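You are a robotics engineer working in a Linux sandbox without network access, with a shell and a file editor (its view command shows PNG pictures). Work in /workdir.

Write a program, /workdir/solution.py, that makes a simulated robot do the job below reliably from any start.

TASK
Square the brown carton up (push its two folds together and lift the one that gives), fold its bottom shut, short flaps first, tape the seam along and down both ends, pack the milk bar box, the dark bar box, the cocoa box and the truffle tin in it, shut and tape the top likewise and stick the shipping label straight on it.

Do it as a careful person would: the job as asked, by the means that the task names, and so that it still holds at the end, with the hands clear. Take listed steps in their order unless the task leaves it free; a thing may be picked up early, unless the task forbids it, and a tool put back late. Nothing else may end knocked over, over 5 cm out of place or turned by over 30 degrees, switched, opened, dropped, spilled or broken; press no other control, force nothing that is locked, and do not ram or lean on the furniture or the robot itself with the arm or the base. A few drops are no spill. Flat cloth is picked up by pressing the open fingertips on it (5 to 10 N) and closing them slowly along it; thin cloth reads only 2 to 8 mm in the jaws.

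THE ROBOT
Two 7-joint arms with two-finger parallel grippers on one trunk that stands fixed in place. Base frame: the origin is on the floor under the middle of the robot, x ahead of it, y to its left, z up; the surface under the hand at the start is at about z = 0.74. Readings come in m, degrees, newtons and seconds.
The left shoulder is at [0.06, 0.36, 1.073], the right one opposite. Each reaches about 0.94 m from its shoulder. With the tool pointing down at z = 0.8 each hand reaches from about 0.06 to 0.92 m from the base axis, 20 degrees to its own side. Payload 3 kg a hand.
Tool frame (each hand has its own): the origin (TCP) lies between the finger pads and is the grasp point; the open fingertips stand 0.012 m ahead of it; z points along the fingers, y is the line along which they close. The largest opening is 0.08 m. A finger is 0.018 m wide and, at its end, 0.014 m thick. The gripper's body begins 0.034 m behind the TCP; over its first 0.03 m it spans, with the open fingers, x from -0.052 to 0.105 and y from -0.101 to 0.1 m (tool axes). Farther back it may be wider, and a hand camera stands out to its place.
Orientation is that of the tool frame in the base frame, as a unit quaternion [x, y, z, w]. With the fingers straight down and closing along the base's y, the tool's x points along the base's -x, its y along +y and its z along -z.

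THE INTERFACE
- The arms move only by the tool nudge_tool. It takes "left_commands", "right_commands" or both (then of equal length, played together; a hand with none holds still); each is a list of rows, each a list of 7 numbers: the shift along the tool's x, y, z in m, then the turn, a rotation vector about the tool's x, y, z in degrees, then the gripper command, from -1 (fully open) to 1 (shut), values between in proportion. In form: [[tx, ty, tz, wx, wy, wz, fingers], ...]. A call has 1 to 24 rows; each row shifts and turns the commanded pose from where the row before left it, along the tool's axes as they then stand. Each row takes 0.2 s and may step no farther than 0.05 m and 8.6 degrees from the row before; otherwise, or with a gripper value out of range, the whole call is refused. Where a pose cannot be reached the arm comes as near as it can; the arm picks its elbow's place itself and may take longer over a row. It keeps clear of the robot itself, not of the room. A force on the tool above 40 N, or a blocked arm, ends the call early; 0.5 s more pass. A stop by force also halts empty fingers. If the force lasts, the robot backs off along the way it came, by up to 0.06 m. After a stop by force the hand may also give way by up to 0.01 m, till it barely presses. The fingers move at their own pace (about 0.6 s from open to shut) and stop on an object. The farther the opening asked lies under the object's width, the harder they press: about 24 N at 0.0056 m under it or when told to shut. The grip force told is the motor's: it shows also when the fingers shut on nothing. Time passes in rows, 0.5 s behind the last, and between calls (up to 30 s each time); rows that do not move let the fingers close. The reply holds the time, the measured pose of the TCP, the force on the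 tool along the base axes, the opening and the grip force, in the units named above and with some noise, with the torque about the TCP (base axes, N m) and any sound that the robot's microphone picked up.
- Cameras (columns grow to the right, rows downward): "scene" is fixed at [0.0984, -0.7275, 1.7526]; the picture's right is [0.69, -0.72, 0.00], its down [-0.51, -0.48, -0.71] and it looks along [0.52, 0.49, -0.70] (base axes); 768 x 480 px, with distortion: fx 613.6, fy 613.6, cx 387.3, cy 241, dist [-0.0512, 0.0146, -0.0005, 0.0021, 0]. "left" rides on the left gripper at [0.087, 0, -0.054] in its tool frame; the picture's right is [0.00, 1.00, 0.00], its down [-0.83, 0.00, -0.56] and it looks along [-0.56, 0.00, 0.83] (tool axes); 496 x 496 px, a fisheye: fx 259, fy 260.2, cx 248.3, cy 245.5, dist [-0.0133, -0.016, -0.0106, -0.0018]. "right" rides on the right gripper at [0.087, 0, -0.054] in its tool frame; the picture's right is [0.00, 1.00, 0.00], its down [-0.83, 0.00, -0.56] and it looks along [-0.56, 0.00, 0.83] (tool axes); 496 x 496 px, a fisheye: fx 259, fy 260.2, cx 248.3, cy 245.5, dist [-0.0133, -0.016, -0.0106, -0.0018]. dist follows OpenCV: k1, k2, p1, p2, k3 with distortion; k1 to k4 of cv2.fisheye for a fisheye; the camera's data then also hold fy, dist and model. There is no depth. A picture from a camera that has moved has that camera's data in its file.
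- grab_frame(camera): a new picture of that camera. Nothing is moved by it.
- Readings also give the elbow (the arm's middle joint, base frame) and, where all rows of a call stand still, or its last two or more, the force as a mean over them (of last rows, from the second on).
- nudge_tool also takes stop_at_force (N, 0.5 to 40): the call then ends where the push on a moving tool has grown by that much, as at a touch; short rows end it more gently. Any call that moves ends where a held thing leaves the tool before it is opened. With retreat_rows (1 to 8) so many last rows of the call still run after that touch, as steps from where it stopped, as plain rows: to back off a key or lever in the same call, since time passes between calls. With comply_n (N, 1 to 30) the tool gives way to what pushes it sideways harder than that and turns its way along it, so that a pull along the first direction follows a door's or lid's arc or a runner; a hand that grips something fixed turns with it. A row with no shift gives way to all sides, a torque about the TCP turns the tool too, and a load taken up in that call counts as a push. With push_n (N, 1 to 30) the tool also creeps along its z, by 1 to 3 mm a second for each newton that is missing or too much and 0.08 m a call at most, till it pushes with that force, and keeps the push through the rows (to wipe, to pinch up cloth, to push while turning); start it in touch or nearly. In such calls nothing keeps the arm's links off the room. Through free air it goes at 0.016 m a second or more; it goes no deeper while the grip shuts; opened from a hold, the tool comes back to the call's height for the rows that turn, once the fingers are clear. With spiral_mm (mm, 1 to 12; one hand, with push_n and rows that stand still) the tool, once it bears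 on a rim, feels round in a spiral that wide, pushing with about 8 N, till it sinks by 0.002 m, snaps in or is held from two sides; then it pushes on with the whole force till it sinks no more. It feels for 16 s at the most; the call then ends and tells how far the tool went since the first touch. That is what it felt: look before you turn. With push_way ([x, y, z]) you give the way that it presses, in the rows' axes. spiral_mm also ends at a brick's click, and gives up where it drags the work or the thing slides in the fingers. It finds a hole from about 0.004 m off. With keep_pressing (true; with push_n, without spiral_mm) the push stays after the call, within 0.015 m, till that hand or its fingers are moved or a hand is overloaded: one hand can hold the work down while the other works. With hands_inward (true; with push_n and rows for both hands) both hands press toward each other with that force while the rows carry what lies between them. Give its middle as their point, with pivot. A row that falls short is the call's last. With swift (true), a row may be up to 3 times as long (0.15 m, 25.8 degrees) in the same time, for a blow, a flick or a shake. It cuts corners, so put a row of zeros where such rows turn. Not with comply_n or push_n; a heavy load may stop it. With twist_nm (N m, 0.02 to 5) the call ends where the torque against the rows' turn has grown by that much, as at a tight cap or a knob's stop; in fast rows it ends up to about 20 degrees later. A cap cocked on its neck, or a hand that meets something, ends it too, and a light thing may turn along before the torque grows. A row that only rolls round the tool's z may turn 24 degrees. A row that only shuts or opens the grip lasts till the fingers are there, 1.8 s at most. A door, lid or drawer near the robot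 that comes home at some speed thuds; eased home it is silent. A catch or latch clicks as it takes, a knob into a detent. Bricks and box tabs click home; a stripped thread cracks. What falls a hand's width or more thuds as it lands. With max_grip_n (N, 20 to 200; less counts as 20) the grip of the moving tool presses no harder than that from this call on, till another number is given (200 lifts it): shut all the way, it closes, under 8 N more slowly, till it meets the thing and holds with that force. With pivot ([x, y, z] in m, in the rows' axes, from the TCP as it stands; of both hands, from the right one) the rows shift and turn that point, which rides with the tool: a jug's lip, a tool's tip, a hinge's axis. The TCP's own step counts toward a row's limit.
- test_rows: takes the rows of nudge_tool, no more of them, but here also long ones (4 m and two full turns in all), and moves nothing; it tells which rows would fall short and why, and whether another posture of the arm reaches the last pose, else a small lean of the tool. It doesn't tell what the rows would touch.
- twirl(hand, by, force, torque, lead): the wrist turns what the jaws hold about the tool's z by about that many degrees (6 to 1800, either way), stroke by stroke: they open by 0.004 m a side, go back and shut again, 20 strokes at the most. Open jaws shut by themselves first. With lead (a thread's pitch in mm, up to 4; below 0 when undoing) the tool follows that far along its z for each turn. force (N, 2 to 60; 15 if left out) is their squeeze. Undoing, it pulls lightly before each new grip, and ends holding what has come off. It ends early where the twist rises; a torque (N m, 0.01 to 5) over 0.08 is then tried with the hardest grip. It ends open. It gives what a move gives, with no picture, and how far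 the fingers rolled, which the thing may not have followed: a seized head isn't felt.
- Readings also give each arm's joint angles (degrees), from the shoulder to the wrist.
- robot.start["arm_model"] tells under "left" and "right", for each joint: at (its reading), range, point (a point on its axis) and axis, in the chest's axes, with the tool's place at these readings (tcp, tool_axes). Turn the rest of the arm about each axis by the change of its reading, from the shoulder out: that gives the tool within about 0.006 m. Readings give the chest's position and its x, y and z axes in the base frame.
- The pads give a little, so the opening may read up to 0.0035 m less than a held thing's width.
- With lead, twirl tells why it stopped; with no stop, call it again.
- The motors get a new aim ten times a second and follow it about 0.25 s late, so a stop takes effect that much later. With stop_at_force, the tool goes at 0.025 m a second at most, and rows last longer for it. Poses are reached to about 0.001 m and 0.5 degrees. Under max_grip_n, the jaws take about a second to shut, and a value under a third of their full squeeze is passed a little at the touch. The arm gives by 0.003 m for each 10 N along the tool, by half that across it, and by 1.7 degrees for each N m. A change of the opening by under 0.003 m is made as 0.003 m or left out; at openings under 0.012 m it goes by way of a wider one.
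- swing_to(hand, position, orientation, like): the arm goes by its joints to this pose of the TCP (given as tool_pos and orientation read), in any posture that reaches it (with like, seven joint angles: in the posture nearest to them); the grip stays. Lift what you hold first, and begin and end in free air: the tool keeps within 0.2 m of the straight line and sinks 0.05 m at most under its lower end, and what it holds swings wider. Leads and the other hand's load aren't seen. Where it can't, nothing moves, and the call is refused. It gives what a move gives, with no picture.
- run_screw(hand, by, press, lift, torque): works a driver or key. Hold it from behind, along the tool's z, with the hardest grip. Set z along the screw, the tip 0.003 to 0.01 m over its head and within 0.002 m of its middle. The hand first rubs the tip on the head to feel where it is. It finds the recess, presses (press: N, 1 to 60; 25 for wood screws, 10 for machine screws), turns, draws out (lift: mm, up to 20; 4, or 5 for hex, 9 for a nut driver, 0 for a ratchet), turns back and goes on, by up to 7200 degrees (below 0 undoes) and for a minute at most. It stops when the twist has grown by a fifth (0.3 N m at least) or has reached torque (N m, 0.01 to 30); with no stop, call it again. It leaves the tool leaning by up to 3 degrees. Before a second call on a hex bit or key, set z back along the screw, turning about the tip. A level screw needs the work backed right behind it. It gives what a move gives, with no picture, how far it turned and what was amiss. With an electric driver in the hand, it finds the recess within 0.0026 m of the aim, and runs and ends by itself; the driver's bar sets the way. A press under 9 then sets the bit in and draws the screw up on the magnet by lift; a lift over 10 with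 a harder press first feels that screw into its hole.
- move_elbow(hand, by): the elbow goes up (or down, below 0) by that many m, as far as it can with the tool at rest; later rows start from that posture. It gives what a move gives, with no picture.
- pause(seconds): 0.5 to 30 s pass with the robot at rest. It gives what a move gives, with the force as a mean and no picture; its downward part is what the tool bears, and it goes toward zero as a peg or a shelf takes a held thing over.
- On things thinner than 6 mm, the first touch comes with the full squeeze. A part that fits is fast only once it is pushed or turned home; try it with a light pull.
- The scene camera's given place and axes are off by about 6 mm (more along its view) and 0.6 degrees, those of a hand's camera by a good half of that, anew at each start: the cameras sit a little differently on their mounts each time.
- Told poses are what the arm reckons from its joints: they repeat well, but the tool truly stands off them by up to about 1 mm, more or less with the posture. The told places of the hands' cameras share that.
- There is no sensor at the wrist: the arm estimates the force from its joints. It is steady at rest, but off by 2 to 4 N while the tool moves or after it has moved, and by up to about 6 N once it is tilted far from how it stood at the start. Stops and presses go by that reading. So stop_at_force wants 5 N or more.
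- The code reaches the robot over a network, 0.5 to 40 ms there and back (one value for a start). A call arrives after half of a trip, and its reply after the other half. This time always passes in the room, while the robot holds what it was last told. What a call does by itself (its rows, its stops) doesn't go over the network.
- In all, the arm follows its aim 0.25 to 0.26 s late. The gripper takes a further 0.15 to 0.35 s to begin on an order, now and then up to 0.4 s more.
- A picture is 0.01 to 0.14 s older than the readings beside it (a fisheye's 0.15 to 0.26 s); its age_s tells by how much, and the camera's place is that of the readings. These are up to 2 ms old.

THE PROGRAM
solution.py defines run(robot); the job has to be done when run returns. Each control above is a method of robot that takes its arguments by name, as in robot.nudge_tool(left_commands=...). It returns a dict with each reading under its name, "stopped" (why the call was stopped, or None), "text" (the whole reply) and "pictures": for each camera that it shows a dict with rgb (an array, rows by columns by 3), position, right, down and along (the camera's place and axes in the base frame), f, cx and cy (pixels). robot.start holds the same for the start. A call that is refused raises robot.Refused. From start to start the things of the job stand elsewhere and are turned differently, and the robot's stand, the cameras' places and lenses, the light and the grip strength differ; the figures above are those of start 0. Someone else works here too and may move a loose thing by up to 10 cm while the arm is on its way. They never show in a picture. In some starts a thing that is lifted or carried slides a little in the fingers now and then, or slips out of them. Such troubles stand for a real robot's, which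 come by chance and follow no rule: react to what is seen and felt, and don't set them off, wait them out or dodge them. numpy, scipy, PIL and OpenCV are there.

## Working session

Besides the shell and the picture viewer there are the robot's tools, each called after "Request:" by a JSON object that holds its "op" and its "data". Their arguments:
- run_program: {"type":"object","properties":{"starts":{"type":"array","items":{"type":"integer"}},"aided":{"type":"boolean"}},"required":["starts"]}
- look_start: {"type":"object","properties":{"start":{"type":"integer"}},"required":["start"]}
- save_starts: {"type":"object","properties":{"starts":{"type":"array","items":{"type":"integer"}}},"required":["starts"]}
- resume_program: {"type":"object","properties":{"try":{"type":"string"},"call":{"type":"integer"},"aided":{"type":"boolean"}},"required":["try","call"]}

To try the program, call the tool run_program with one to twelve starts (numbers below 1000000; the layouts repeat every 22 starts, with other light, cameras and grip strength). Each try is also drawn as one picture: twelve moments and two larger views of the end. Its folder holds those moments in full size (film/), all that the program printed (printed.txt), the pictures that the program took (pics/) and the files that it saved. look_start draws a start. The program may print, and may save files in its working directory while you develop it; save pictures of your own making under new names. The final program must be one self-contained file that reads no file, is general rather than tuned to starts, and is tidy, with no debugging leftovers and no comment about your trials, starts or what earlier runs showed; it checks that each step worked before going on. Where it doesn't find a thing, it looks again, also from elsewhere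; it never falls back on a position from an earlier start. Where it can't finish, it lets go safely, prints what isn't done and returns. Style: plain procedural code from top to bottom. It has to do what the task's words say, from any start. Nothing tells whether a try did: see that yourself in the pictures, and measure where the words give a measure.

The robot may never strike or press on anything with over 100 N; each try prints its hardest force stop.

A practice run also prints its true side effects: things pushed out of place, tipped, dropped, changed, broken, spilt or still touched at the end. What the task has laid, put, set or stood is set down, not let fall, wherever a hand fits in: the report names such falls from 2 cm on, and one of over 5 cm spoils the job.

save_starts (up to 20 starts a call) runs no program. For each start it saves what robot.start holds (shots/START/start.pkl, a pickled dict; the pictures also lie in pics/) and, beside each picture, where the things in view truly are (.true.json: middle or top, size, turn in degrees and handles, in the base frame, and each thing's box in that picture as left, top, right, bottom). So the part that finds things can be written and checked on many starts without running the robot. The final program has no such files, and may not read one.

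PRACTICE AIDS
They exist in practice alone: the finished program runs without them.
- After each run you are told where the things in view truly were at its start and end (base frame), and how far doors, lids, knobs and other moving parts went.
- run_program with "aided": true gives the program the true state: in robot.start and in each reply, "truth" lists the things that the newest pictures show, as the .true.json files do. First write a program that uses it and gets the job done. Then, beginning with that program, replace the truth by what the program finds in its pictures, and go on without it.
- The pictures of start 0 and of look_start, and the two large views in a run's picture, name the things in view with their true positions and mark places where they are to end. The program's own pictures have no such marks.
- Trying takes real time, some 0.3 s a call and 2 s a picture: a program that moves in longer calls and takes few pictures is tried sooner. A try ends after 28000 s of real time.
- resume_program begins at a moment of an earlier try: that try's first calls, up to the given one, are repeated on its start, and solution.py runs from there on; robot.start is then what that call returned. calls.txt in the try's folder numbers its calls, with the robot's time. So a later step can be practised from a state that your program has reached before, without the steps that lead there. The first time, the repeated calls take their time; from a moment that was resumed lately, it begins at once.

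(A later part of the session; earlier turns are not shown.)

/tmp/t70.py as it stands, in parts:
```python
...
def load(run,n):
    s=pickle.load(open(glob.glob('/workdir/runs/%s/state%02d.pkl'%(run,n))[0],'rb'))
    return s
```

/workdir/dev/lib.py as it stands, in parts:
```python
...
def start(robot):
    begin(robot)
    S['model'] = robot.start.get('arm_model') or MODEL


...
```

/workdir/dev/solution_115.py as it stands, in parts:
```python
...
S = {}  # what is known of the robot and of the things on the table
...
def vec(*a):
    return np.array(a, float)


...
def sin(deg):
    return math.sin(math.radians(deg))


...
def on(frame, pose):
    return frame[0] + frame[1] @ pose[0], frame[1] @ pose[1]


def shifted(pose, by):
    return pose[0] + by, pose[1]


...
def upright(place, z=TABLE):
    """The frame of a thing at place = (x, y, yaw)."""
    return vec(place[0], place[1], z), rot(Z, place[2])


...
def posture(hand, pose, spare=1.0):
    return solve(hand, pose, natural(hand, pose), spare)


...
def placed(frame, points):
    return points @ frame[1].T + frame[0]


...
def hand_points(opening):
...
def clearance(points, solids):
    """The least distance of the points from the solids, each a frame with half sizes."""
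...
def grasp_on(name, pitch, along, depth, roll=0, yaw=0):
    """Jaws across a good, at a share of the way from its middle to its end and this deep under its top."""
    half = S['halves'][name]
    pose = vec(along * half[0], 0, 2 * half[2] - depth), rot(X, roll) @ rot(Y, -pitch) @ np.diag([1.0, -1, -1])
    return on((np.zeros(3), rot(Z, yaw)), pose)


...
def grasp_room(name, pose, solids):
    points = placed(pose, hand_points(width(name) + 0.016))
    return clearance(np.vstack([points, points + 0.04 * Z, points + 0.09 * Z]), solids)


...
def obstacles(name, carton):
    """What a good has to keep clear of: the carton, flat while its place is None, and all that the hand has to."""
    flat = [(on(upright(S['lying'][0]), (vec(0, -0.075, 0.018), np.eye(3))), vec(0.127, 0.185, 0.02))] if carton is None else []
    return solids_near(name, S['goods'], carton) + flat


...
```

Request:
{"op": "run_program", "data": {"starts": [117,118,119,120,121,122,123,124,125,130]}}

```text
start 117: the program ran to its end; ended at 1053 s after 609 calls; force stops 0; side effects: none; picture: runs/116_start117/film.png
truly, at the start (base frame, m): brown carton middle [0.66, -0.052, 0.742], turned -94.0 degrees; milk bar box middle [0.664, 0.132, 0.758], turned 174.0 degrees; brown carton inside top [0.616, -0.049, 0.818], turned -94.0 degrees; dark bar box middle [0.644, 0.29, 0.758], turned 138.0 degrees; cocoa box middle [0.781, 0.165, 0.758], turned -86.0 degrees; truffle tin middle [0.908, 0.221, 0.758], turned 83.0 degrees; shipping label middle [0.891, 0.073, 0.815], turned -84.0 degrees; brown carton back bottom flap middle [0.561, -0.196, 0.751], turned to 0.0 degrees (shut 90.0, open 0.0); brown carton right bottom flap middle [0.562, -0.231, 0.744],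 turned to -0.0 degrees (shut 90.0, open 0.0); brown carton back wall middle [0.649, -0.202, 0.751], turned to 178.0 degrees (shut 90.0, open 0.0); brown carton front bottom flap middle [0.572, -0.046, 0.742], turned to 0.0 degrees (shut 90.0, open 0.0); brown carton right wall middle [0.647, -0.237, 0.744], turned to 2.0 degrees (shut 90.0, open 0.0); brown carton left bottom flap middle [0.578, -0.011, 0.748], turned to 0.0 degrees (shut 90.0, open 0.0); brown carton left wall middle [0.663, -0.017, 0.748], turned to 2.0 degrees (shut 90.0, open 0.0); brown carton back top flap middle [0.738, -0.208, 0.751], turned to 0.0 degrees (shut 90.0, open 0.0); brown carton right top flap middle [0.732, -0.243, 0.744], turned to -0.0 degrees (shut 90.0, open 0.0)
truly, at the end (base frame, m): brown carton middle [0.666, -0.275, 0.792], turned 161.0 degrees; shipping label middle [0.696, -0.166, 0.845], turned -108.0 degrees; brown carton front top flap middle [0.678, -0.239, 0.843], turned to 90.2 degrees (shut 90.0, open 0.0); brown carton right top flap middle [0.618, -0.177, 0.839], turned to 89.9 degrees (shut 90.0, open 0.0); brown carton back top flap middle [0.698, -0.164, 0.843], turned to 90.2 degrees (shut 90.0, open 0.0); brown carton left top flap middle [0.757, -0.226, 0.839], turned to 89.9 degrees (shut 90.0, open 0.0); brown carton right wall middle [0.582, -0.166, 0.792], turned to 88.0 degrees (shut 90.0, open 0.0); brown carton back wall middle [0.71, -0.128, 0.792], turned to 92.0 degrees (shut 90.0, open 0.0); brown carton left wall middle [0.794, -0.237, 0.792], turned to 88.0 degrees (shut 90.0, open 0.0)
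truly, parts that move: brown carton back bottom flap turns from 90 (shut) to 0 (open) degrees: 0 at the start, -61.5 to 90.3 on the way, 90 at the end; brown carton right bottom flap turns from 90 (shut) to 0 (open) degrees: -0 at the start, -0 to 129.4 on the way, 89.7 at the end; brown carton back wall turns from 90 (shut) to 0 (open) degrees: 178 at the start, 45.6 to 178 on the way, 92 at the end; brown carton front bottom flap turns from 90 (shut) to 0 (open) degrees: 0 at the start, -61.6 to 90.3 on the way, 90 at the end; brown carton right wall turns from 90 (shut) to 0 (open) degrees: 2 at the start, 2 to 134.4 on the way, 88 at the end; brown carton left bottom flap turns from 90 (shut) to 0 (open) degrees: 0 at the start, -0.2 to 123.2 on the way, 89.7 at the end; brown carton left wall turns from 90 (shut) to 0 (open) degrees: 2 at the start, 2 to 134.4 on the way, 88 at the end; brown carton back top flap turns from 90 (shut) to 0 (open) degrees: 0 at the start, -61 to 90.3 on the way, 90.2 at the end
The carton is packed, taped and labelled.

start 118: the program ran to its end; ended at 1299 s after 763 calls; force stops 0; side effects: none; picture: runs/116_start118/film.png
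truly, at the start (base frame, m): brown carton middle [0.664, -0.25, 0.742], turned -61.0 degrees; milk bar box middle [0.599, 0.072, 0.758], turned -100.0 degrees; brown carton inside top [0.625, -0.271, 0.818], turned -61.0 degrees; dark bar box middle [0.808, 0.117, 0.758], turned 159.0 degrees; cocoa box middle [0.691, 0.033, 0.758], turned -112.0 degrees; truffle tin middle [0.793, -0.021, 0.758], turned -18.0 degrees; shipping label middle [0.91, -0.05, 0.815], turned -101.0 degrees; brown carton left bottom flap middle [0.572, -0.26, 0.748], turned to 0.0 degrees (shut 90.0, open 0.0); brown carton front bottom flap middle [0.586, -0.293, 0.742], turned to 0.0 degrees (shut 90.0, open 0.0); brown carton back bottom flap middle [0.659, -0.424, 0.751], turned to 0.0 degrees (shut 90.0, open 0.0); brown carton left wall middle [0.647, -0.219, 0.748], turned to 2.0 degrees (shut 90.0, open 0.0); brown carton right bottom flap middle [0.68, -0.453, 0.744], turned to -0.0 degrees (shut 90.0, open 0.0); brown carton back wall middle [0.737, -0.381, 0.751], turned to 178.0 degrees (shut 90.0, open 0.0); brown carton right wall middle [0.754, -0.411, 0.744], turned to 2.0 degrees (shut 90.0, open 0.0); brown carton left top flap middle [0.721, -0.178, 0.748], turned to 0.0 degrees (shut 90.0, open 0.0); brown carton front top flap middle [0.741, -0.206, 0.742], turned to 0.0 degrees (shut 90.0, open 0.0)
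truly, at the end (base frame, m): brown carton middle [0.662, -0.272, 0.792], turned 161.0 degrees; shipping label middle [0.702, -0.166, 0.845], turned -109.0 degrees; brown carton front top flap middle [0.675, -0.236, 0.843], turned to 90.2 degrees (shut 90.0, open 0.0); brown carton right top flap middle [0.615, -0.173, 0.839], turned to 89.9 degrees (shut 90.0, open 0.0); brown carton back top flap middle [0.693, -0.161, 0.843], turned to 90.2 degrees (shut 90.0, open 0.0); brown carton left top flap middle [0.753, -0.223, 0.839], turned to 89.9 degrees (shut 90.0, open 0.0); brown carton right wall middle [0.578, -0.163, 0.792], turned to 87.6 degrees (shut 90.0, open 0.0); brown carton back wall middle [0.706, -0.125, 0.792], turned to 92.4 degrees (shut 90.0, open 0.0); brown carton left wall middle [0.79, -0.234, 0.792], turned to 87.6 degrees (shut 90.0, open 0.0)
truly, parts that move: brown carton left bottom flap turns from 90 (shut) to 0 (open) degrees: 0 at the start, 0 to 122.8 on the way, 89.7 at the end; brown carton front bottom flap turns from 90 (shut) to 0 (open) degrees: 0 at the start, -61.7 to 90.3 on the way, 90 at the end; brown carton back bottom flap turns from 90 (shut) to 0 (open) degrees: 0 at the start, -62.3 to 90.3 on the way, 90 at the end; brown carton left wall turns from 90 (shut) to 0 (open) degrees: 2 at the start, 2 to 134.2 on the way, 87.6 at the end; brown carton right bottom flap turns from 90 (shut) to 0 (open) degrees: -0 at the start, -0 to 129.3 on the way, 89.7 at the end; brown carton back wall turns from 90 (shut) to 0 (open) degrees: 178 at the start, 45.8 to 178 on the way, 92.4 at the end; brown carton right wall turns from 90 (shut) to 0 (open) degrees: 2 at the start, 2 to 134.2 on the way, 87.6 at the end; brown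 carton left top flap turns from 90 (shut) to 0 (open) degrees: 0 at the start, -89.1 to 130.8 on the way, 89.9 at the end
tape_seam: a move was stopped: stopped in row 13 (right hand): the held thing left the tool; the commanded pose is now the measured one
tape_seam: the tape does not hold all along
tape_seam: a move was stopped: stopped in row 19 (right hand): the held thing left the tool; the commanded pose is now the measured one
The carton is packed, taped and labelled.

start 119: the program ran to its end; ended at 1266 s after 762 calls; force stops 0; side effects: none; picture: runs/116_start119/film.png
truly, at the start (base frame, m): brown carton middle [0.709, -0.14, 0.742], turned -67.0 degrees; milk bar box middle [0.669, 0.102, 0.758], turned -146.0 degrees; brown carton inside top [0.668, -0.158, 0.818], turned -67.0 degrees; dark bar box middle [0.808, 0.071, 0.758], turned 86.0 degrees; cocoa box middle [0.743, 0.303, 0.758], turned 69.0 degrees; truffle tin middle [0.748, 0.207, 0.758], turned 90.0 degrees; shipping label middle [0.925, 0.176, 0.815], turned -101.0 degrees; brown carton back bottom flap middle [0.685, -0.313, 0.751], turned to 0.0 degrees (shut 90.0, open 0.0); brown carton front bottom flap middle [0.628, -0.175, 0.742], turned to 0.0 degrees (shut 90.0, open 0.0); brown carton left bottom flap middle [0.618, -0.141, 0.748], turned to 0.0 degrees (shut 90.0, open 0.0); brown carton back wall middle [0.767, -0.279, 0.751], turned to 178.0 degrees (shut 90.0, open 0.0); brown carton left wall middle [0.696, -0.108, 0.748], turned to 2.0 degrees (shut 90.0, open 0.0); brown carton back top flap middle [0.849, -0.244, 0.751], turned to 0.0 degrees (shut 90.0, open 0.0); brown carton front top flap middle [0.791, -0.106, 0.742], turned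 to 0.0 degrees (shut 90.0, open 0.0); brown carton left top flap middle [0.774, -0.075, 0.748], turned to 0.0 degrees (shut 90.0, open 0.0); label feeder middle [0.95, 0.171, 0.777], turned -101.0 degrees
truly, at the end (base frame, m): brown carton middle [0.677, -0.262, 0.792], turned 167.0 degrees; shipping label middle [0.699, -0.153, 0.845], turned -103.0 degrees; brown carton front top flap middle [0.685, -0.224, 0.843], turned to 90.2 degrees (shut 90.0, open 0.0); brown carton right top flap middle [0.62, -0.169, 0.839], turned to 89.8 degrees (shut 90.0, open 0.0); brown carton back top flap middle [0.697, -0.148, 0.843], turned to 90.2 degrees (shut 90.0, open 0.0); brown carton right wall middle [0.582, -0.161, 0.792], turned to 88.1 degrees (shut 90.0, open 0.0); brown carton left top flap middle [0.763, -0.203, 0.839], turned to 89.8 degrees (shut 90.0, open 0.0); brown carton back wall middle [0.706, -0.111, 0.792], turned to 91.9 degrees (shut 90.0, open 0.0); brown carton left wall middle [0.8, -0.211, 0.792], turned to 88.1 degrees (shut 90.0, open 0.0); brown carton back bottom flap middle [0.697, -0.148, 0.742], turned to 90.0 degrees (shut 90.0, open 0.0)
truly, parts that move: brown carton back bottom flap turns from 90 (shut) to 0 (open) degrees: 0 at the start, -61.6 to 90.3 on the way, 90 at the end; brown carton front bottom flap turns from 90 (shut) to 0 (open) degrees: 0 at the start, -61.5 to 90.3 on the way, 90 at the end; brown carton left bottom flap turns from 90 (shut) to 0 (open) degrees: 0 at the start, 0 to 124.6 on the way, 89.7 at the end; brown carton back wall turns from 90 (shut) to 0 (open) degrees: 178 at the start, 45.5 to 178 on the way, 91.9 at the end; brown carton left wall turns from 90 (shut) to 0 (open) degrees: 2 at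 the start, 2 to 134.5 on the way, 88.1 at the end; brown carton back top flap turns from 90 (shut) to 0 (open) degrees: 0 at the start, -62 to 90.3 on the way, 90.2 at the end; brown carton front top flap turns from 90 (shut) to 0 (open) degrees: 0 at the start, -80 to 90.3 on the way, 90.2 at the end; brown carton left top flap turns from 90 (shut) to 0 (open) degrees: 0 at the start, -88.2 to 131.7 on the way, 89.8 at the end
tape_seam: a move was stopped: stopped in row 5 (right hand): the held thing left the tool; the commanded pose is now the measured one
pack: a move was stopped: stopped in row 4 (left hand): the held thing left the tool; the commanded pose is now the measured one
tape_seam: the tape gun has slid in the jaws
The carton is packed, taped and labelled.

start 120: the program ran to its end; ended at 917 s after 587 calls; force stops 0; side effects: none; picture: runs/116_start120/film.png
truly, at the start (base frame, m): brown carton middle [0.674, -0.276, 0.742], turned -73.0 degrees; milk bar box middle [0.638, -0.048, 0.758], turned 84.0 degrees; brown carton inside top [0.631, -0.289, 0.818], turned -73.0 degrees; dark bar box middle [0.624, 0.053, 0.758], turned -14.0 degrees; cocoa box middle [0.665, 0.183, 0.758], turned -142.0 degrees; truffle tin middle [0.873, 0.094, 0.758], turned -27.0 degrees; shipping label middle [0.849, -0.039, 0.815], turned -99.0 degrees; brown carton left bottom flap middle [0.583, -0.267, 0.748], turned to 0.0 degrees (shut 90.0, open 0.0); brown carton front bottom flap middle [0.589, -0.302, 0.742], turned to 0.0 degrees (shut 90.0, open 0.0); brown carton back bottom flap middle [0.633, -0.445, 0.751], turned to 0.0 degrees (shut 90.0, open 0.0); brown carton left wall middle [0.664, -0.242, 0.748], turned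 to 2.0 degrees (shut 90.0, open 0.0); brown carton back wall middle [0.718, -0.419, 0.751], turned to 178.0 degrees (shut 90.0, open 0.0); brown carton left top flap middle [0.745, -0.217, 0.748], turned to 0.0 degrees (shut 90.0, open 0.0); brown carton front top flap middle [0.759, -0.25, 0.742], turned to 0.0 degrees (shut 90.0, open 0.0); brown carton back top flap middle [0.803, -0.393, 0.751], turned to 0.0 degrees (shut 90.0, open 0.0); label feeder middle [0.875, -0.043, 0.777], turned -99.0 degrees
truly, at the end (base frame, m): brown carton middle [0.607, -0.334, 0.792], turned 145.0 degrees; milk bar box middle [0.69, -0.321, 0.765], turned -126.0 degrees; brown carton inside top [0.651, -0.272, 0.748], turned 145.0 degrees; dark bar box middle [0.587, -0.247, 0.765], turned -125.0 degrees; cocoa box middle [0.641, -0.281, 0.762], turned 54.0 degrees; truffle tin middle [0.862, 0.049, 0.758], turned -49.0 degrees; shipping label middle [0.849, -0.039, 0.815], turned -99.0 degrees; brown carton front top flap middle [0.593, -0.354, 0.873], turned to -39.0 degrees (shut 90.0, open 0.0); brown carton right top flap middle [0.535, -0.191, 0.867], turned to -44.3 degrees (shut 90.0, open 0.0); brown carton left top flap middle [0.762, -0.349, 0.867], turned to -43.8 degrees (shut 90.0, open 0.0); brown carton back top flap middle [0.701, -0.19, 0.876], turned to -29.1 degrees (shut 90.0, open 0.0); brown carton right wall middle [0.557, -0.205, 0.792], turned to 87.4 degrees (shut 90.0, open 0.0); label feeder middle [0.875, -0.043, 0.777], turned -99.0 degrees; brown carton front bottom flap middle [0.629, -0.303, 0.742], turned to 90.0 degrees (shut 90.0, open 0.0); brown carton left wall middle [0.74, -0.334, 0.792], turned to 87.4 degrees (shut 90.0, open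 0.0); brown carton right bottom flap middle [0.589, -0.226, 0.745], turned to 89.7 degrees (shut 90.0, open 0.0)
truly, parts that move: brown carton left bottom flap turns from 90 (shut) to 0 (open) degrees: 0 at the start, 0 to 123.7 on the way, 89.7 at the end; brown carton front bottom flap turns from 90 (shut) to 0 (open) degrees: 0 at the start, -61.8 to 90.3 on the way, 90 at the end; brown carton back bottom flap turns from 90 (shut) to 0 (open) degrees: 0 at the start, -61.6 to 90.3 on the way, 90 at the end; brown carton left wall turns from 90 (shut) to 0 (open) degrees: 2 at the start, 2 to 133.7 on the way, 87.4 at the end; brown carton back wall turns from 90 (shut) to 0 (open) degrees: 178 at the start, 46.3 to 178 on the way, 92.6 at the end; brown carton left top flap turns from 90 (shut) to 0 (open) degrees: 0 at the start, -88.5 to 0 on the way, -43.8 at the end; brown carton front top flap turns from 90 (shut) to 0 (open) degrees: 0 at the start, -80 to 3.6 on the way, -39 at the end; brown carton back top flap turns from 90 (shut) to 0 (open) degrees: 0 at the start, -61.5 to 5.9 on the way, -29.1 at the end
make_room: a move was stopped: stopped in row 19 (left hand): the held thing left the tool; the commanded pose is now the measured one
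pack: a move was stopped: stopped in row 4 (left hand): the held thing left the tool; the commanded pose is now the measured one
pack: the truffle tin lies where it cannot be taken
pack: the truffle tin lies where it cannot be taken
pack: the truffle tin lies where it cannot be taken
pack: the truffle tin lies where it cannot be taken
pack: the truffle tin lies where it cannot be taken
pack: the truffle tin lies where it cannot be taken
pack: the truffle tin lies where it cannot be taken
pack: the truffle tin lies where it cannot be taken
Not done: packing the truffle tin, folding the short top flaps, sliding the carton back, folding the long top flaps, taping the top, sticking the label on.

start 121: the program ran to its end; ended at 1099 s after 645 calls; force stops 0; side effects: none; picture: runs/116_start121/film.png
truly, at the start (base frame, m): brown carton middle [0.724, -0.2, 0.742], turned -84.0 degrees; milk bar box middle [0.609, 0.029, 0.758], turned 110.0 degrees; brown carton inside top [0.679, -0.204, 0.818], turned -84.0 degrees; dark bar box middle [0.73, 0.03, 0.758], turned 166.0 degrees; cocoa box middle [0.711, 0.191, 0.758], turned 106.0 degrees; truffle tin middle [0.608, 0.157, 0.758], turned -12.0 degrees; shipping label middle [0.909, 0.049, 0.815], turned -90.0 degrees; brown carton front bottom flap middle [0.635, -0.208, 0.742], turned to 0.0 degrees (shut 90.0, open 0.0); brown carton back bottom flap middle [0.65, -0.358, 0.751], turned to 0.0 degrees (shut 90.0, open 0.0); brown carton left bottom flap middle [0.636, -0.173, 0.748], turned to 0.0 degrees (shut 90.0, open 0.0); brown carton right bottom flap middle [0.658, -0.392, 0.744], turned to -0.0 degrees (shut 90.0, open 0.0); brown carton back wall middle [0.739,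 -0.349, 0.751], turned to 178.0 degrees (shut 90.0, open 0.0); brown carton left wall middle [0.72, -0.165, 0.748], turned to 2.0 degrees (shut 90.0, open 0.0); brown carton right wall middle [0.742, -0.384, 0.744], turned to 2.0 degrees (shut 90.0, open 0.0); brown carton left top flap middle [0.805, -0.156, 0.748], turned to 0.0 degrees (shut 90.0, open 0.0); brown carton front top flap middle [0.812, -0.191, 0.742], turned to 0.0 degrees (shut 90.0, open 0.0)
truly, at the end (base frame, m): brown carton middle [0.665, -0.273, 0.792], turned 161.0 degrees; shipping label middle [0.698, -0.165, 0.845], turned -109.0 degrees; brown carton front top flap middle [0.677, -0.236, 0.843], turned to 90.2 degrees (shut 90.0, open 0.0); brown carton right top flap middle [0.617, -0.174, 0.839], turned to 89.9 degrees (shut 90.0, open 0.0); brown carton back top flap middle [0.696, -0.161, 0.843], turned to 90.2 degrees (shut 90.0, open 0.0); brown carton left top flap middle [0.756, -0.224, 0.839], turned to 89.9 degrees (shut 90.0, open 0.0); brown carton right wall middle [0.58, -0.163, 0.792], turned to 87.5 degrees (shut 90.0, open 0.0); brown carton back wall middle [0.708, -0.125, 0.792], turned to 92.5 degrees (shut 90.0, open 0.0); brown carton left wall middle [0.792, -0.234, 0.792], turned to 87.5 degrees (shut 90.0, open 0.0)
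truly, parts that move: brown carton front bottom flap turns from 90 (shut) to 0 (open) degrees: 0 at the start, -62.2 to 90.3 on the way, 90 at the end; brown carton back bottom flap turns from 90 (shut) to 0 (open) degrees: 0 at the start, -61.8 to 90.3 on the way, 90 at the end; brown carton left bottom flap turns from 90 (shut) to 0 (open) degrees: 0 at the start, -0.4 to 125 on the way, 89.7 at the end; brown carton right bottom flap turns from 90 (shut) to 0 (open) degrees: -0 at the start, -0 to 131 on the way, 89.7 at the end; brown carton back wall turns from 90 (shut) to 0 (open) degrees: 178 at the start, 45.1 to 178 on the way, 92.5 at the end; brown carton left wall turns from 90 (shut) to 0 (open) degrees: 2 at the start, 2 to 134.9 on the way, 87.5 at the end; brown carton right wall turns from 90 (shut) to 0 (open) degrees: 2 at the start, 2 to 134.9 on the way, 87.5 at the end; brown carton left top flap turns from 90 (shut) to 0 (open) degrees: 0 at the start, -88.7 to 130.4 on the way, 89.9 at the end
tape_seam: the tape gun does not lie where it should
The carton is packed, taped and labelled.

start 122: the program ran to its end; ended at 1085 s after 628 calls; force stops 0; side effects: none; picture: runs/116_start122/film.png
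truly, at the start (base frame, m): brown carton middle [0.732, -0.157, 0.742], turned -94.0 degrees; milk bar box middle [0.641, 0.049, 0.758], turned 100.0 degrees; brown carton inside top [0.687, -0.154, 0.818], turned -94.0 degrees; dark bar box middle [0.76, 0.071, 0.758], turned 165.0 degrees; cocoa box middle [0.837, 0.226, 0.758], turned -38.0 degrees; truffle tin middle [0.71, 0.228, 0.758], turned -72.0 degrees; shipping label middle [0.88, 0.1, 0.815], turned -90.0 degrees; brown carton back bottom flap middle [0.632, -0.3, 0.751], turned to 0.0 degrees (shut 90.0, open 0.0); brown carton right bottom flap middle [0.634, -0.335, 0.744], turned to -0.0 degrees (shut 90.0, open 0.0); brown carton front bottom flap middle [0.643, -0.15, 0.742], turned to 0.0 degrees (shut 90.0, open 0.0); brown carton back wall middle [0.721, -0.306, 0.751], turned to 178.0 degrees (shut 90.0, open 0.0); brown carton left bottom flap middle [0.65, -0.116, 0.748], turned to 0.0 degrees (shut 90.0, open 0.0); brown carton right wall middle [0.718, -0.342, 0.744], turned to 2.0 degrees (shut 90.0, open 0.0); brown carton left wall middle [0.734, -0.122, 0.748], turned to 2.0 degrees (shut 90.0, open 0.0); brown carton back top flap middle [0.809, -0.313, 0.751], turned to 0.0 degrees (shut 90.0, open 0.0); brown carton right top flap middle [0.803, -0.348, 0.744], turned to -0.0 degrees (shut 90.0, open 0.0)
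truly, at the end (base frame, m): brown carton middle [0.665, -0.27, 0.792], turned 161.0 degrees; shipping label middle [0.7, -0.163, 0.845], turned -109.0 degrees; brown carton front top flap middle [0.678, -0.234, 0.843], turned to 90.2 degrees (shut 90.0, open 0.0); brown carton right top flap middle [0.618, -0.171, 0.839], turned to 89.9 degrees (shut 90.0, open 0.0); brown carton back top flap middle [0.697, -0.159, 0.843], turned to 90.2 degrees (shut 90.0, open 0.0); brown carton left top flap middle [0.756, -0.221, 0.839], turned to 89.9 degrees (shut 90.0, open 0.0); brown carton right wall middle [0.581, -0.16, 0.792], turned to 87.6 degrees (shut 90.0, open 0.0); brown carton back wall middle [0.709, -0.122, 0.792], turned to 92.4 degrees (shut 90.0, open 0.0); brown carton left wall middle [0.793, -0.232, 0.792], turned to 87.6 degrees (shut 90.0, open 0.0)
truly, parts that move: brown carton back bottom flap turns from 90 (shut) to 0 (open) degrees: 0 at the start, -61.3 to 90.2 on the way, 90 at the end; brown carton right bottom flap turns from 90 (shut) to 0 (open) degrees: -0 at the start, -0 to 129.9 on the way, 89.7 at the end; brown carton front bottom flap turns from 90 (shut) to 0 (open) degrees: 0 at the start, -61.8 to 90.1 on the way, 90 at the end; brown carton back wall turns from 90 (shut) to 0 (open) degrees: 178 at the start, 45 to 178 on the way, 92.4 at the end; brown carton left bottom flap turns from 90 (shut) to 0 (open) degrees: 0 at the start, 0 to 123.4 on the way, 89.7 at the end; brown carton right wall turns from 90 (shut) to 0 (open) degrees: 2 at the start, 2 to 135 on the way, 87.6 at the end; brown carton left wall turns from 90 (shut) to 0 (open) degrees: 2 at the start, 2 to 135 on the way, 87.6 at the end; brown carton back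 top flap turns from 90 (shut) to 0 (open) degrees: 0 at the start, -61.1 to 90.3 on the way, 90.2 at the end
The carton is packed, taped and labelled.

start 123: the program ran to its end; ended at 1109 s after 648 calls; force stops 0; side effects: none; picture: runs/116_start123/film.png
truly, at the start (base frame, m): brown carton middle [0.718, -0.19, 0.742], turned -106.0 degrees; milk bar box middle [0.666, 0.006, 0.758], turned -111.0 degrees; brown carton inside top [0.675, -0.177, 0.818], turned -106.0 degrees; dark bar box middle [0.763, 0.044, 0.758], turned 103.0 degrees; cocoa box middle [0.75, 0.247, 0.758], turned 126.0 degrees; truffle tin middle [0.639, 0.156, 0.758], turned 87.0 degrees; shipping label middle [0.875, 0.068, 0.815], turned -121.0 degrees; brown carton back bottom flap middle [0.591, -0.309, 0.751], turned to 0.0 degrees (shut 90.0, open 0.0); brown carton right bottom flap middle [0.585, -0.344, 0.744], turned to -0.0 degrees (shut 90.0, open 0.0); brown carton front bottom flap middle [0.633, -0.165, 0.742], turned to 0.0 degrees (shut 90.0, open 0.0); brown carton back wall middle [0.676, -0.334, 0.751], turned to 178.0 degrees (shut 90.0, open 0.0); brown carton left bottom flap middle [0.646, -0.132, 0.748], turned to 0.0 degrees (shut 90.0, open 0.0); brown carton right wall middle [0.666, -0.368, 0.744], turned to 2.0 degrees (shut 90.0, open 0.0); brown carton left wall middle [0.728, -0.156, 0.748], turned to 2.0 degrees (shut 90.0, open 0.0); brown carton back top flap middle [0.761, -0.359, 0.751], turned to 0.0 degrees (shut 90.0, open 0.0); brown carton right top flap middle [0.748, -0.391, 0.744], turned to -0.0 degrees (shut 90.0, open 0.0)
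truly, at the end (base frame, m): brown carton middle [0.663, -0.268, 0.792], turned 160.0 degrees; shipping label middle [0.703, -0.163, 0.845], turned -110.0 degrees; brown carton front top flap middle [0.676, -0.232, 0.843], turned to 90.2 degrees (shut 90.0, open 0.0); brown carton right top flap middle [0.617, -0.169, 0.839], turned to 89.9 degrees (shut 90.0, open 0.0); brown carton back top flap middle [0.697, -0.158, 0.843], turned to 90.2 degrees (shut 90.0, open 0.0); brown carton left top flap middle [0.755, -0.221, 0.839], turned to 89.9 degrees (shut 90.0, open 0.0); brown carton right wall middle [0.581, -0.157, 0.792], turned to 87.9 degrees (shut 90.0, open 0.0); brown carton back wall middle [0.71, -0.122, 0.792], turned to 92.1 degrees (shut 90.0, open 0.0); brown carton left wall middle [0.792, -0.233, 0.792], turned to 87.9 degrees (shut 90.0, open 0.0)
truly, parts that move: brown carton back bottom flap turns from 90 (shut) to 0 (open) degrees: 0 at the start, -61.6 to 90.3 on the way, 90 at the end; brown carton right bottom flap turns from 90 (shut) to 0 (open) degrees: -0 at the start, -0 to 130.6 on the way, 89.7 at the end; brown carton front bottom flap turns from 90 (shut) to 0 (open) degrees: 0 at the start, -61.8 to 90.3 on the way, 90 at the end; brown carton back wall turns from 90 (shut) to 0 (open) degrees: 178 at the start, 45.3 to 178 on the way, 92.1 at the end; brown carton left bottom flap turns from 90 (shut) to 0 (open) degrees: 0 at the start, 0 to 123.6 on the way, 89.7 at the end; brown carton right wall turns from 90 (shut) to 0 (open) degrees: 2 at the start, 2 to 134.7 on the way, 87.9 at the end; brown carton left wall turns from 90 (shut) to 0 (open) degrees: 2 at the start, 2 to 134.7 on the way, 87.9 at the end; brown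 carton back top flap turns from 90 (shut) to 0 (open) degrees: 0 at the start, -60.6 to 90.3 on the way, 90.2 at the end
The carton is packed, taped and labelled.

start 124: the program ran to its end; ended at 1189 s after 691 calls; force stops 0; side effects: none; picture: runs/116_start124/film.png
truly, at the start (base frame, m): brown carton middle [0.672, -0.282, 0.742], turned -57.0 degrees; milk bar box middle [0.676, -0.032, 0.758], turned -86.0 degrees; brown carton inside top [0.634, -0.307, 0.818], turned -57.0 degrees; dark bar box middle [0.762, 0.002, 0.758], turned 98.0 degrees; cocoa box middle [0.817, 0.198, 0.758], turned 51.0 degrees; truffle tin middle [0.679, 0.141, 0.758], turned -85.0 degrees; shipping label middle [0.863, 0.006, 0.815], turned -106.0 degrees; brown carton left bottom flap middle [0.581, -0.3, 0.748], turned to 0.0 degrees (shut 90.0, open 0.0); brown carton front bottom flap middle [0.597, -0.331, 0.742], turned to 0.0 degrees (shut 90.0, open 0.0); brown carton back bottom flap middle [0.68, -0.456, 0.751], turned to 0.0 degrees (shut 90.0, open 0.0); brown carton left wall middle [0.652, -0.253, 0.748], turned to 2.0 degrees (shut 90.0, open 0.0); brown carton back wall middle [0.754, -0.407, 0.751], turned to 178.0 degrees (shut 90.0, open 0.0); brown carton left top flap middle [0.723, -0.206, 0.748], turned to 0.0 degrees (shut 90.0, open 0.0); brown carton front top flap middle [0.746, -0.233, 0.742], turned to 0.0 degrees (shut 90.0, open 0.0); brown carton back top flap middle [0.828, -0.358, 0.751], turned to 0.0 degrees (shut 90.0, open 0.0); red tape gun middle [0.743, -0.636, 0.769], turned -1.0 degrees
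truly, at the end (base frame, m): brown carton middle [0.662, -0.27, 0.792], turned 161.0 degrees; shipping label middle [0.7, -0.163, 0.845], turned -110.0 degrees; brown carton front top flap middle [0.675, -0.234, 0.843], turned to 90.2 degrees (shut 90.0, open 0.0); brown carton right top flap middle [0.617, -0.172, 0.839], turned to 89.9 degrees (shut 90.0, open 0.0); brown carton back top flap middle [0.698, -0.16, 0.843], turned to 90.2 degrees (shut 90.0, open 0.0); brown carton left top flap middle [0.756, -0.222, 0.839], turned to 89.9 degrees (shut 90.0, open 0.0); brown carton right wall middle [0.581, -0.16, 0.792], turned to 88.8 degrees (shut 90.0, open 0.0); brown carton back wall middle [0.71, -0.124, 0.792], turned to 91.2 degrees (shut 90.0, open 0.0); brown carton left wall middle [0.792, -0.233, 0.792], turned to 88.8 degrees (shut 90.0, open 0.0)
truly, parts that move: brown carton left bottom flap turns from 90 (shut) to 0 (open) degrees: 0 at the start, 0 to 124.5 on the way, 89.7 at the end; brown carton front bottom flap turns from 90 (shut) to 0 (open) degrees: 0 at the start, -61.6 to 90.3 on the way, 90 at the end; brown carton back bottom flap turns from 90 (shut) to 0 (open) degrees: 0 at the start, -61.9 to 90.3 on the way, 90 at the end; brown carton left wall turns from 90 (shut) to 0 (open) degrees: 2 at the start, 2 to 135 on the way, 88.8 at the end; brown carton back wall turns from 90 (shut) to 0 (open) degrees: 178 at the start, 45 to 178 on the way, 91.2 at the end; brown carton left top flap turns from 90 (shut) to 0 (open) degrees: 0 at the start, -88 to 132.1 on the way, 89.9 at the end; brown carton front top flap turns from 90 (shut) to 0 (open) degrees: 0 at the start, -79.6 to 90.3 on the way, 90.2 at the end; brown carton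 back top flap turns from 90 (shut) to 0 (open) degrees: 0 at the start, -61.5 to 90.3 on the way, 90.2 at the end
fold_long_flaps: a long flap stands up
The carton is packed, taped and labelled.

start 125: the program ran to its end; ended at 1141 s after 666 calls; force stops 0; side effects: none; picture: runs/116_start125/film.png
truly, at the start (base frame, m): brown carton middle [0.733, -0.249, 0.742], turned -105.0 degrees; milk bar box middle [0.612, -0.054, 0.758], turned 168.0 degrees; brown carton inside top [0.69, -0.237, 0.818], turned -105.0 degrees; dark bar box middle [0.629, 0.101, 0.758], turned 88.0 degrees; cocoa box middle [0.759, 0.147, 0.758], turned 29.0 degrees; truffle tin middle [0.753, 0.037, 0.758], turned 132.0 degrees; shipping label middle [0.858, -0.004, 0.815], turned -89.0 degrees; brown carton left bottom flap middle [0.66, -0.192, 0.748], turned to 0.0 degrees (shut 90.0, open 0.0); brown carton front bottom flap middle [0.647, -0.225, 0.742], turned to 0.0 degrees (shut 90.0, open 0.0); brown carton back bottom flap middle [0.608, -0.37, 0.751], turned to 0.0 degrees (shut 90.0, open 0.0); brown carton right bottom flap middle [0.602, -0.404, 0.744], turned to -0.0 degrees (shut 90.0, open 0.0); brown carton left wall middle [0.742, -0.215, 0.748], turned to 2.0 degrees (shut 90.0, open 0.0); brown carton back wall middle [0.693, -0.393, 0.751], turned to 178.0 degrees (shut 90.0, open 0.0); brown carton right wall middle [0.684, -0.427, 0.744], turned to 2.0 degrees (shut 90.0, open 0.0); brown carton left top flap middle [0.824, -0.237, 0.748], turned to 0.0 degrees (shut 90.0, open 0.0); label feeder middle [0.884, -0.004, 0.777], turned -89.0 degrees
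truly, at the end (base frame, m): brown carton middle [0.665, -0.271, 0.792], turned 162.0 degrees; shipping label middle [0.694, -0.163, 0.845], turned -108.0 degrees; brown carton front top flap middle [0.677, -0.234, 0.843], turned to 90.2 degrees (shut 90.0, open 0.0); brown carton right top flap middle [0.617, -0.173, 0.839], turned to 89.9 degrees (shut 90.0, open 0.0); brown carton back top flap middle [0.696, -0.16, 0.843], turned to 90.2 degrees (shut 90.0, open 0.0); brown carton left top flap middle [0.756, -0.221, 0.839], turned to 89.9 degrees (shut 90.0, open 0.0); brown carton right wall middle [0.58, -0.162, 0.792], turned to 87.9 degrees (shut 90.0, open 0.0); brown carton back wall middle [0.708, -0.123, 0.792], turned to 92.1 degrees (shut 90.0, open 0.0); brown carton left wall middle [0.793, -0.232, 0.792], turned to 87.9 degrees (shut 90.0, open 0.0)
truly, parts that move: brown carton left bottom flap turns from 90 (shut) to 0 (open) degrees: 0 at the start, 0 to 124.7 on the way, 89.7 at the end; brown carton front bottom flap turns from 90 (shut) to 0 (open) degrees: 0 at the start, -61.7 to 90.3 on the way, 90 at the end; brown carton back bottom flap turns from 90 (shut) to 0 (open) degrees: 0 at the start, -61.1 to 90.3 on the way, 90 at the end; brown carton right bottom flap turns from 90 (shut) to 0 (open) degrees: -0 at the start, -0 to 130 on the way, 89.7 at the end; brown carton left wall turns from 90 (shut) to 0 (open) degrees: 2 at the start, 2 to 133.6 on the way, 87.9 at the end; brown carton back wall turns from 90 (shut) to 0 (open) degrees: 178 at the start, 46.4 to 178 on the way, 92.1 at the end; brown carton right wall turns from 90 (shut) to 0 (open) degrees: 2 at the start, 2 to 133.6 on the way, 87.9 at the end; brown carton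 left top flap turns from 90 (shut) to 0 (open) degrees: 0 at the start, -87.7 to 128.6 on the way, 89.9 at the end
pack: a move was stopped: stopped in row 4 (left hand): the held thing left the tool; the commanded pose is now the measured one
The carton is packed, taped and labelled.

start 130: the program ran to its end; ended at 1090 s after 637 calls; force stops 0; side effects: none; picture: runs/116_start130/film.png
truly, at the start (base frame, m): brown carton middle [0.702, -0.209, 0.742], turned -99.0 degrees; milk bar box middle [0.655, 0.274, 0.758], turned -174.0 degrees; brown carton inside top [0.658, -0.202, 0.818], turned -99.0 degrees; dark bar box middle [0.67, 0.136, 0.758], turned 54.0 degrees; cocoa box middle [0.809, 0.252, 0.758], turned 133.0 degrees; truffle tin middle [0.666, 0.011, 0.758], turned 23.0 degrees; shipping label middle [0.77, 0.013, 0.815], turned -87.0 degrees; brown carton front bottom flap middle [0.614, -0.195, 0.742], turned to 0.0 degrees (shut 90.0, open 0.0); brown carton left bottom flap middle [0.623, -0.161, 0.748], turned to 0.0 degrees (shut 90.0, open 0.0); brown carton left wall middle [0.707, -0.175, 0.748], turned to 2.0 degrees (shut 90.0, open 0.0); brown carton back bottom flap middle [0.59, -0.343, 0.751], turned to 0.0 degrees (shut 90.0, open 0.0); brown carton back wall middle [0.677, -0.357, 0.751], turned to 178.0 degrees (shut 90.0, open 0.0); brown carton left top flap middle [0.791, -0.188, 0.748], turned to 0.0 degrees (shut 90.0, open 0.0); brown carton front top flap middle [0.789, -0.224, 0.742], turned to 0.0 degrees (shut 90.0, open 0.0); brown carton back top flap middle [0.765, -0.372, 0.751], turned to 0.0 degrees (shut 90.0, open 0.0); label feeder middle [0.796, 0.014, 0.777], turned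 -87.0 degrees
truly, at the end (base frame, m): brown carton middle [0.664, -0.272, 0.792], turned 162.0 degrees; shipping label middle [0.697, -0.166, 0.845], turned -109.0 degrees; brown carton front top flap middle [0.676, -0.236, 0.843], turned to 90.2 degrees (shut 90.0, open 0.0); brown carton right top flap middle [0.615, -0.174, 0.839], turned to 89.9 degrees (shut 90.0, open 0.0); brown carton back top flap middle [0.694, -0.161, 0.843], turned to 90.2 degrees (shut 90.0, open 0.0); brown carton left top flap middle [0.755, -0.223, 0.839], turned to 89.9 degrees (shut 90.0, open 0.0); brown carton right wall middle [0.579, -0.164, 0.792], turned to 87.5 degrees (shut 90.0, open 0.0); brown carton back wall middle [0.706, -0.125, 0.792], turned to 92.5 degrees (shut 90.0, open 0.0); brown carton left wall middle [0.791, -0.233, 0.792], turned to 87.5 degrees (shut 90.0, open 0.0); label feeder middle [0.796, 0.014, 0.777], turned -87.0 degrees
truly, parts that move: brown carton front bottom flap turns from 90 (shut) to 0 (open) degrees: 0 at the start, -61.5 to 90.3 on the way, 90 at the end; brown carton left bottom flap turns from 90 (shut) to 0 (open) degrees: 0 at the start, 0 to 124 on the way, 89.7 at the end; brown carton left wall turns from 90 (shut) to 0 (open) degrees: 2 at the start, 2 to 134.4 on the way, 87.5 at the end; brown carton back bottom flap turns from 90 (shut) to 0 (open) degrees: 0 at the start, -61.9 to 90.3 on the way, 90 at the end; brown carton back wall turns from 90 (shut) to 0 (open) degrees: 178 at the start, 45.6 to 178 on the way, 92.5 at the end; brown carton left top flap turns from 90 (shut) to 0 (open) degrees: 0 at the start, -89.1 to 131.7 on the way, 89.9 at the end; brown carton front top flap turns from 90 (shut) to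 0 (open) degrees: 0 at the start, -80.3 to 90.3 on the way, 90.2 at the end; brown carton back top flap turns from 90 (shut) to 0 (open) degrees: 0 at the start, -61.4 to 90.3 on the way, 90.2 at the end
The carton is packed, taped and labelled.
```

```bash
cd /workdir; ls runs/116_start120/pics | grep "left.png" | tail -4; ls runs/116_start120/; cat runs/116_start120/printed.txt | head -3 | cut -c1-100; awk '{print $4}' runs/116_start120/calls.txt | sort | uniq -c
cat > /tmp/dbg2.py <<'EOF'
import sys,pickle,numpy as np,collections
np.set_printoptions(suppress=True,precision=3)
exec(open('/tmp/solution_115.py').read())
s,e=pickle.load(open('/tmp/bad_3_87.pkl','rb')); S.update(s); name='truffle tin'
solids=obstacles(name,S['box']['place']); points=hand_points(0.02)
for xy in ((0.862,0.049),(0.84,0.055),(0.889,0.043),(0.909,0.053),(0.908,0.036)):
    place=vec(*xy,0); S['goods'][name]=place
    ok=collections.defaultdict(list)
    for pitch in (-25,-15,0,25,45,60):
      for roll in (0,-9,9,-18,18):
        for yaw in range(0,360,10):
            pose=on(upright(place),grasp_on(name,pitch,0,0.002,roll,yaw))
            if grasp_room(name,pose,solids)>0.003 and posture('left',pose) is not None: ok[pitch,roll].append((yaw,[u for u in (0.1,0.22) if posture('left',shifted(pose,u*Z)) is not None][-1:]))
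    print(xy,'grasps',{k:' '.join('%d%s'%(y,'' if u==[0.22] else '*' if u else '**') for y,u in v) for k,v in ok.items()})
    ok=collections.defaultdict(list)
    for pitch in (-25,-15,0,20,30,40):
      for along in (0,-0.3,-0.6):
        for yaw in range(0,360,15):
            pose=on(upright(place),grasp_on(name,pitch,along,-0.012-0.004*abs(sin(pitch)),yaw=yaw))
            if clearance(placed(pose,points),solids)>0.003 and posture('left',pose) is not None: ok[pitch,along].append(yaw)
    print('   presses',dict(ok))
EOF
OMP_NUM_THREADS=1 python3 /tmp/dbg2.py
```

```text
623_left.png
630_left.png
636_left.png
639_left.png
calls.txt
film
film.png
pics
printed.txt
solution.py
make_room: a move was stopped: stopped in row 19 (left hand): the held thing left the tool; the comm
pack: a move was stopped: stopped in row 4 (left hand): the held thing left the tool; the commanded 
pack: the truffle tin lies where it cannot be taken
     99 grab_frame
    383 nudge_tool
    101 pause
      4 swing_to
(0.862, 0.049) grasps {(-25, -18): '90 100', (-15, -18): '90 100', (25, 18): '270 280', (45, 18): '270 280'}
   presses {(40, -0.3): [285], (40, -0.6): [285, 330]}
(0.84, 0.055) grasps {(-25, 0): '110 120', (-25, -9): '90 100 110 120', (-25, 9): '120 130', (-25, -18): '70 80 90 100 110 120', (-15, -9): '90 100 110 120', (-15, -18): '70 80 90 100 110', (25, 9): '270 280 290*', (25, 18): '250 260 270 280 290', (45, 0): '280 290', (45, 9): '270 280 290 300', (45, 18): '260 270 280 290 300', (60, 0): '280 290', (60, 9): '270 280 290 300', (60, 18): '270 280 290 300'}
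   presses {(-25, 0): [105, 120, 135], (-15, 0): [120, 135], (20, -0.3): [330], (20, -0.6): [330, 345], (30, 0): [285], (30, -0.3): [285, 315, 330], (30, -0.6): [285, 315, 330, 345], (40, 0): [285, 315, 330], (40, -0.3): [285, 315, 330], (40, -0.6): [285, 315, 330, 345]}
(0.889, 0.043) grasps {}
   presses {}
(0.909, 0.053) grasps {}
   presses {}
(0.908, 0.036) grasps {}
   presses {}
```

View /workdir/runs/116_start120/pics/639_left.png

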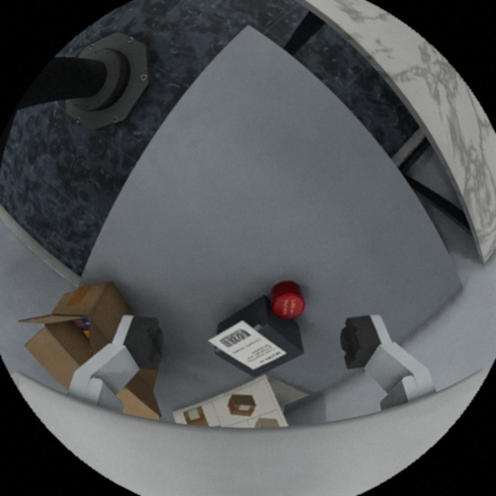

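```bash
cd /workdir && python3 - <<'EOF'
import pickle,numpy as np
m=pickle.load(open('/workdir/shots/11/start.pkl','rb'))['arm_model']
print(np.array(m['left']['range']))
EOF
python3 - <<'EOF'
import json,glob
seen=set()
for f in sorted(glob.glob('/workdir/shots/*/pics/*.true.json')):
    d=json.load(open(f))
    for t in (d if isinstance(d,list) else d.get('things',d)):
        if isinstance(t,dict) and 'feeder' in t.get('name','') and str(t['size']) not in seen: seen.add(str(t['size'])); print(t)
EOF
```

```text
[[-164.  164.]
 [ -99.   99.]
 [-164.  164.]
 [   6.  174.]
 [-164.  164.]
 [ -33.  179.]
 [-209.  119.]]
{'name': 'label feeder', 'centre': [0.888, -0.002, 0.777], 'size': [0.12, 0.118, 0.075], 'yaw': -106.0, 'tilt': 0, 'foot_top_z': [0.74, 0.815], 'box': [61, 275, 145, 355]}
```

```bash
cd /workdir && python3 - <<'EOF'
import glob,cv2,numpy as np
fs=sorted(glob.glob('runs/116_start120/pics/*_left.png'))
print([f.split('/')[-1][:3] for f in fs])
EOF
ls runs/116_start120/film; sed -n 1,3p runs/116_start120/calls.txt
```

```text
['000', '019', '022', '026', '029', '039', '044', '059', '064', '078', '084', '099', '106', '109', '113', '120', '136', '144', '163', '183', '208', '225', '246', '268', '327', '332', '351', '356', '376', '390', '396', '400', '412', '417', '421', '424', '427', '432', '444', '451', '457', '462', '476', '482', '488', '492', '507', '513', '519', '534', '540', '547', '553', '560', '567', '570', '577', '583', '590', '596', '603', '610', '617', '623', '630', '636', '639']
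00_0s.png
01_43s.png
02_66s.png
03_111s.png
04_157s.png
05_222s.png
06_281s.png
07_397s.png
08_546s.png
09_711s.png
10_793s.png
11_917s.png
1 1.0 s nudge_tool
2 3.4 s nudge_tool
3 4.5 s pause
```

```bash
cd /workdir && python3 - <<'EOF'
import glob,cv2,numpy as np
ks=['039','044','059','064','078','084','099','106']
ims=[]
for k in ks:
    im=cv2.imread('runs/116_start120/pics/%s_left.png'%k)[40:440,48:448]; im=cv2.resize(im,(330,330),interpolation=cv2.INTER_AREA)
    cv2.putText(im,k,(4,20),0,0.7,(0,255,255),2); ims.append(im)
cv2.imwrite('/tmp/m120.png',np.vstack([np.hstack(ims[:4]),np.hstack(ims[4:])]))
EOF
```

```text
(no output)
```

View /tmp/m120.png

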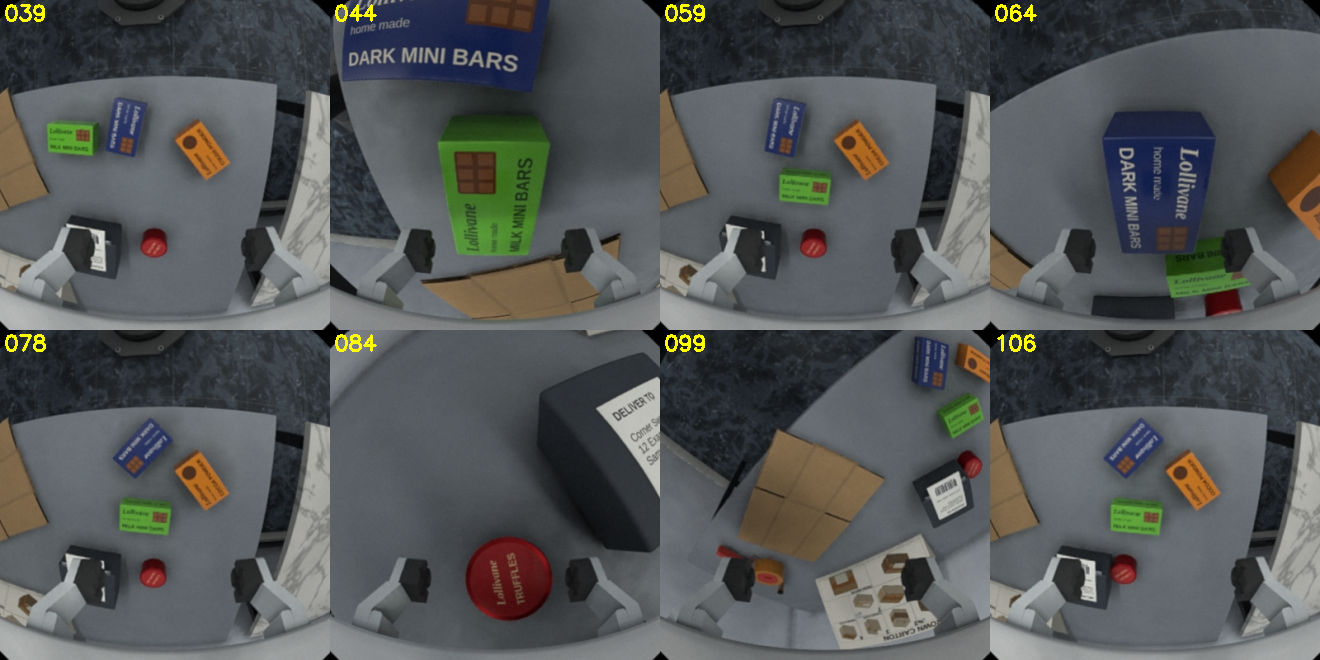

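```bash
cd /workdir && cat > /tmp/dbg2.py <<'EOF'
import sys,pickle,numpy as np,collections
np.set_printoptions(suppress=True,precision=3)
exec(open('/tmp/solution_115.py').read())
s,e=pickle.load(open('/tmp/bad_3_87.pkl','rb')); S.update(s); name='truffle tin'
solids=obstacles(name,S['box']['place']); points=hand_points(0.02)
spare=float(sys.argv[1])
for along in (-0.01,0.02,0.045):
    place=vec(*(upright(S['label'])[0]+upright(S['label'])[1]@vec(along+0.01,0.089,0))[:2],0); S['goods'][name]=place
    ok=collections.defaultdict(list)
    for pitch in (25,45,60):
      for roll in (0,15,25):
        for yaw in range(240,360,10):
            pose=on(upright(place),grasp_on(name,pitch,0,0.004,roll,yaw))
            if grasp_room(name,pose,solids)>0.003 and posture('left',pose,spare) is not None: ok[pitch,roll].append((yaw,[u for u in (0.1,0.22) if posture('left',shifted(pose,u*Z),spare) is not None][-1:]))
    print(place,'grasps',{k:' '.join('%d%s'%(y,'' if u==[0.22] else '*' if u else '**') for y,u in v) for k,v in ok.items()})
    ok=collections.defaultdict(list)
    for pitch in (20,30,40):
      for al in (0,-0.3):
        for yaw in range(0,360,15):
            pose=on(upright(place),grasp_on(name,pitch,al,-0.012-0.004*abs(sin(pitch)),yaw=yaw))
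            if clearance(placed(pose,points),solids)>0.003 and posture('left',pose,spare) is not None: ok[pitch,al].append(yaw)
    print('   presses',dict(ok))
EOF
export OMP_NUM_THREADS=1; python3 /tmp/dbg2.py 1 > /tmp/a1 & python3 /tmp/dbg2.py 0.4 > /tmp/a2; wait; cat /tmp/a1; echo; cat /tmp/a2
```

```text
[0.863 0.049 0.   ] grasps {(25, 15): '270 280', (25, 25): '250 260 270', (45, 15): '280', (45, 25): '270 280', (60, 25): '280'}
   presses {(40, -0.3): [285]}
[0.892 0.045 0.   ] grasps {}
   presses {}
[0.917 0.041 0.   ] grasps {}
   presses {}

[0.863 0.049 0.   ] grasps {(25, 15): '270 280', (25, 25): '250 260 270', (45, 15): '280', (45, 25): '270 280', (60, 25): '280'}
   presses {(20, -0.3): [315], (30, -0.3): [315], (40, -0.3): [285, 315]}
[0.892 0.045 0.   ] grasps {}
   presses {}
[0.917 0.041 0.   ] grasps {}
   presses {}
```

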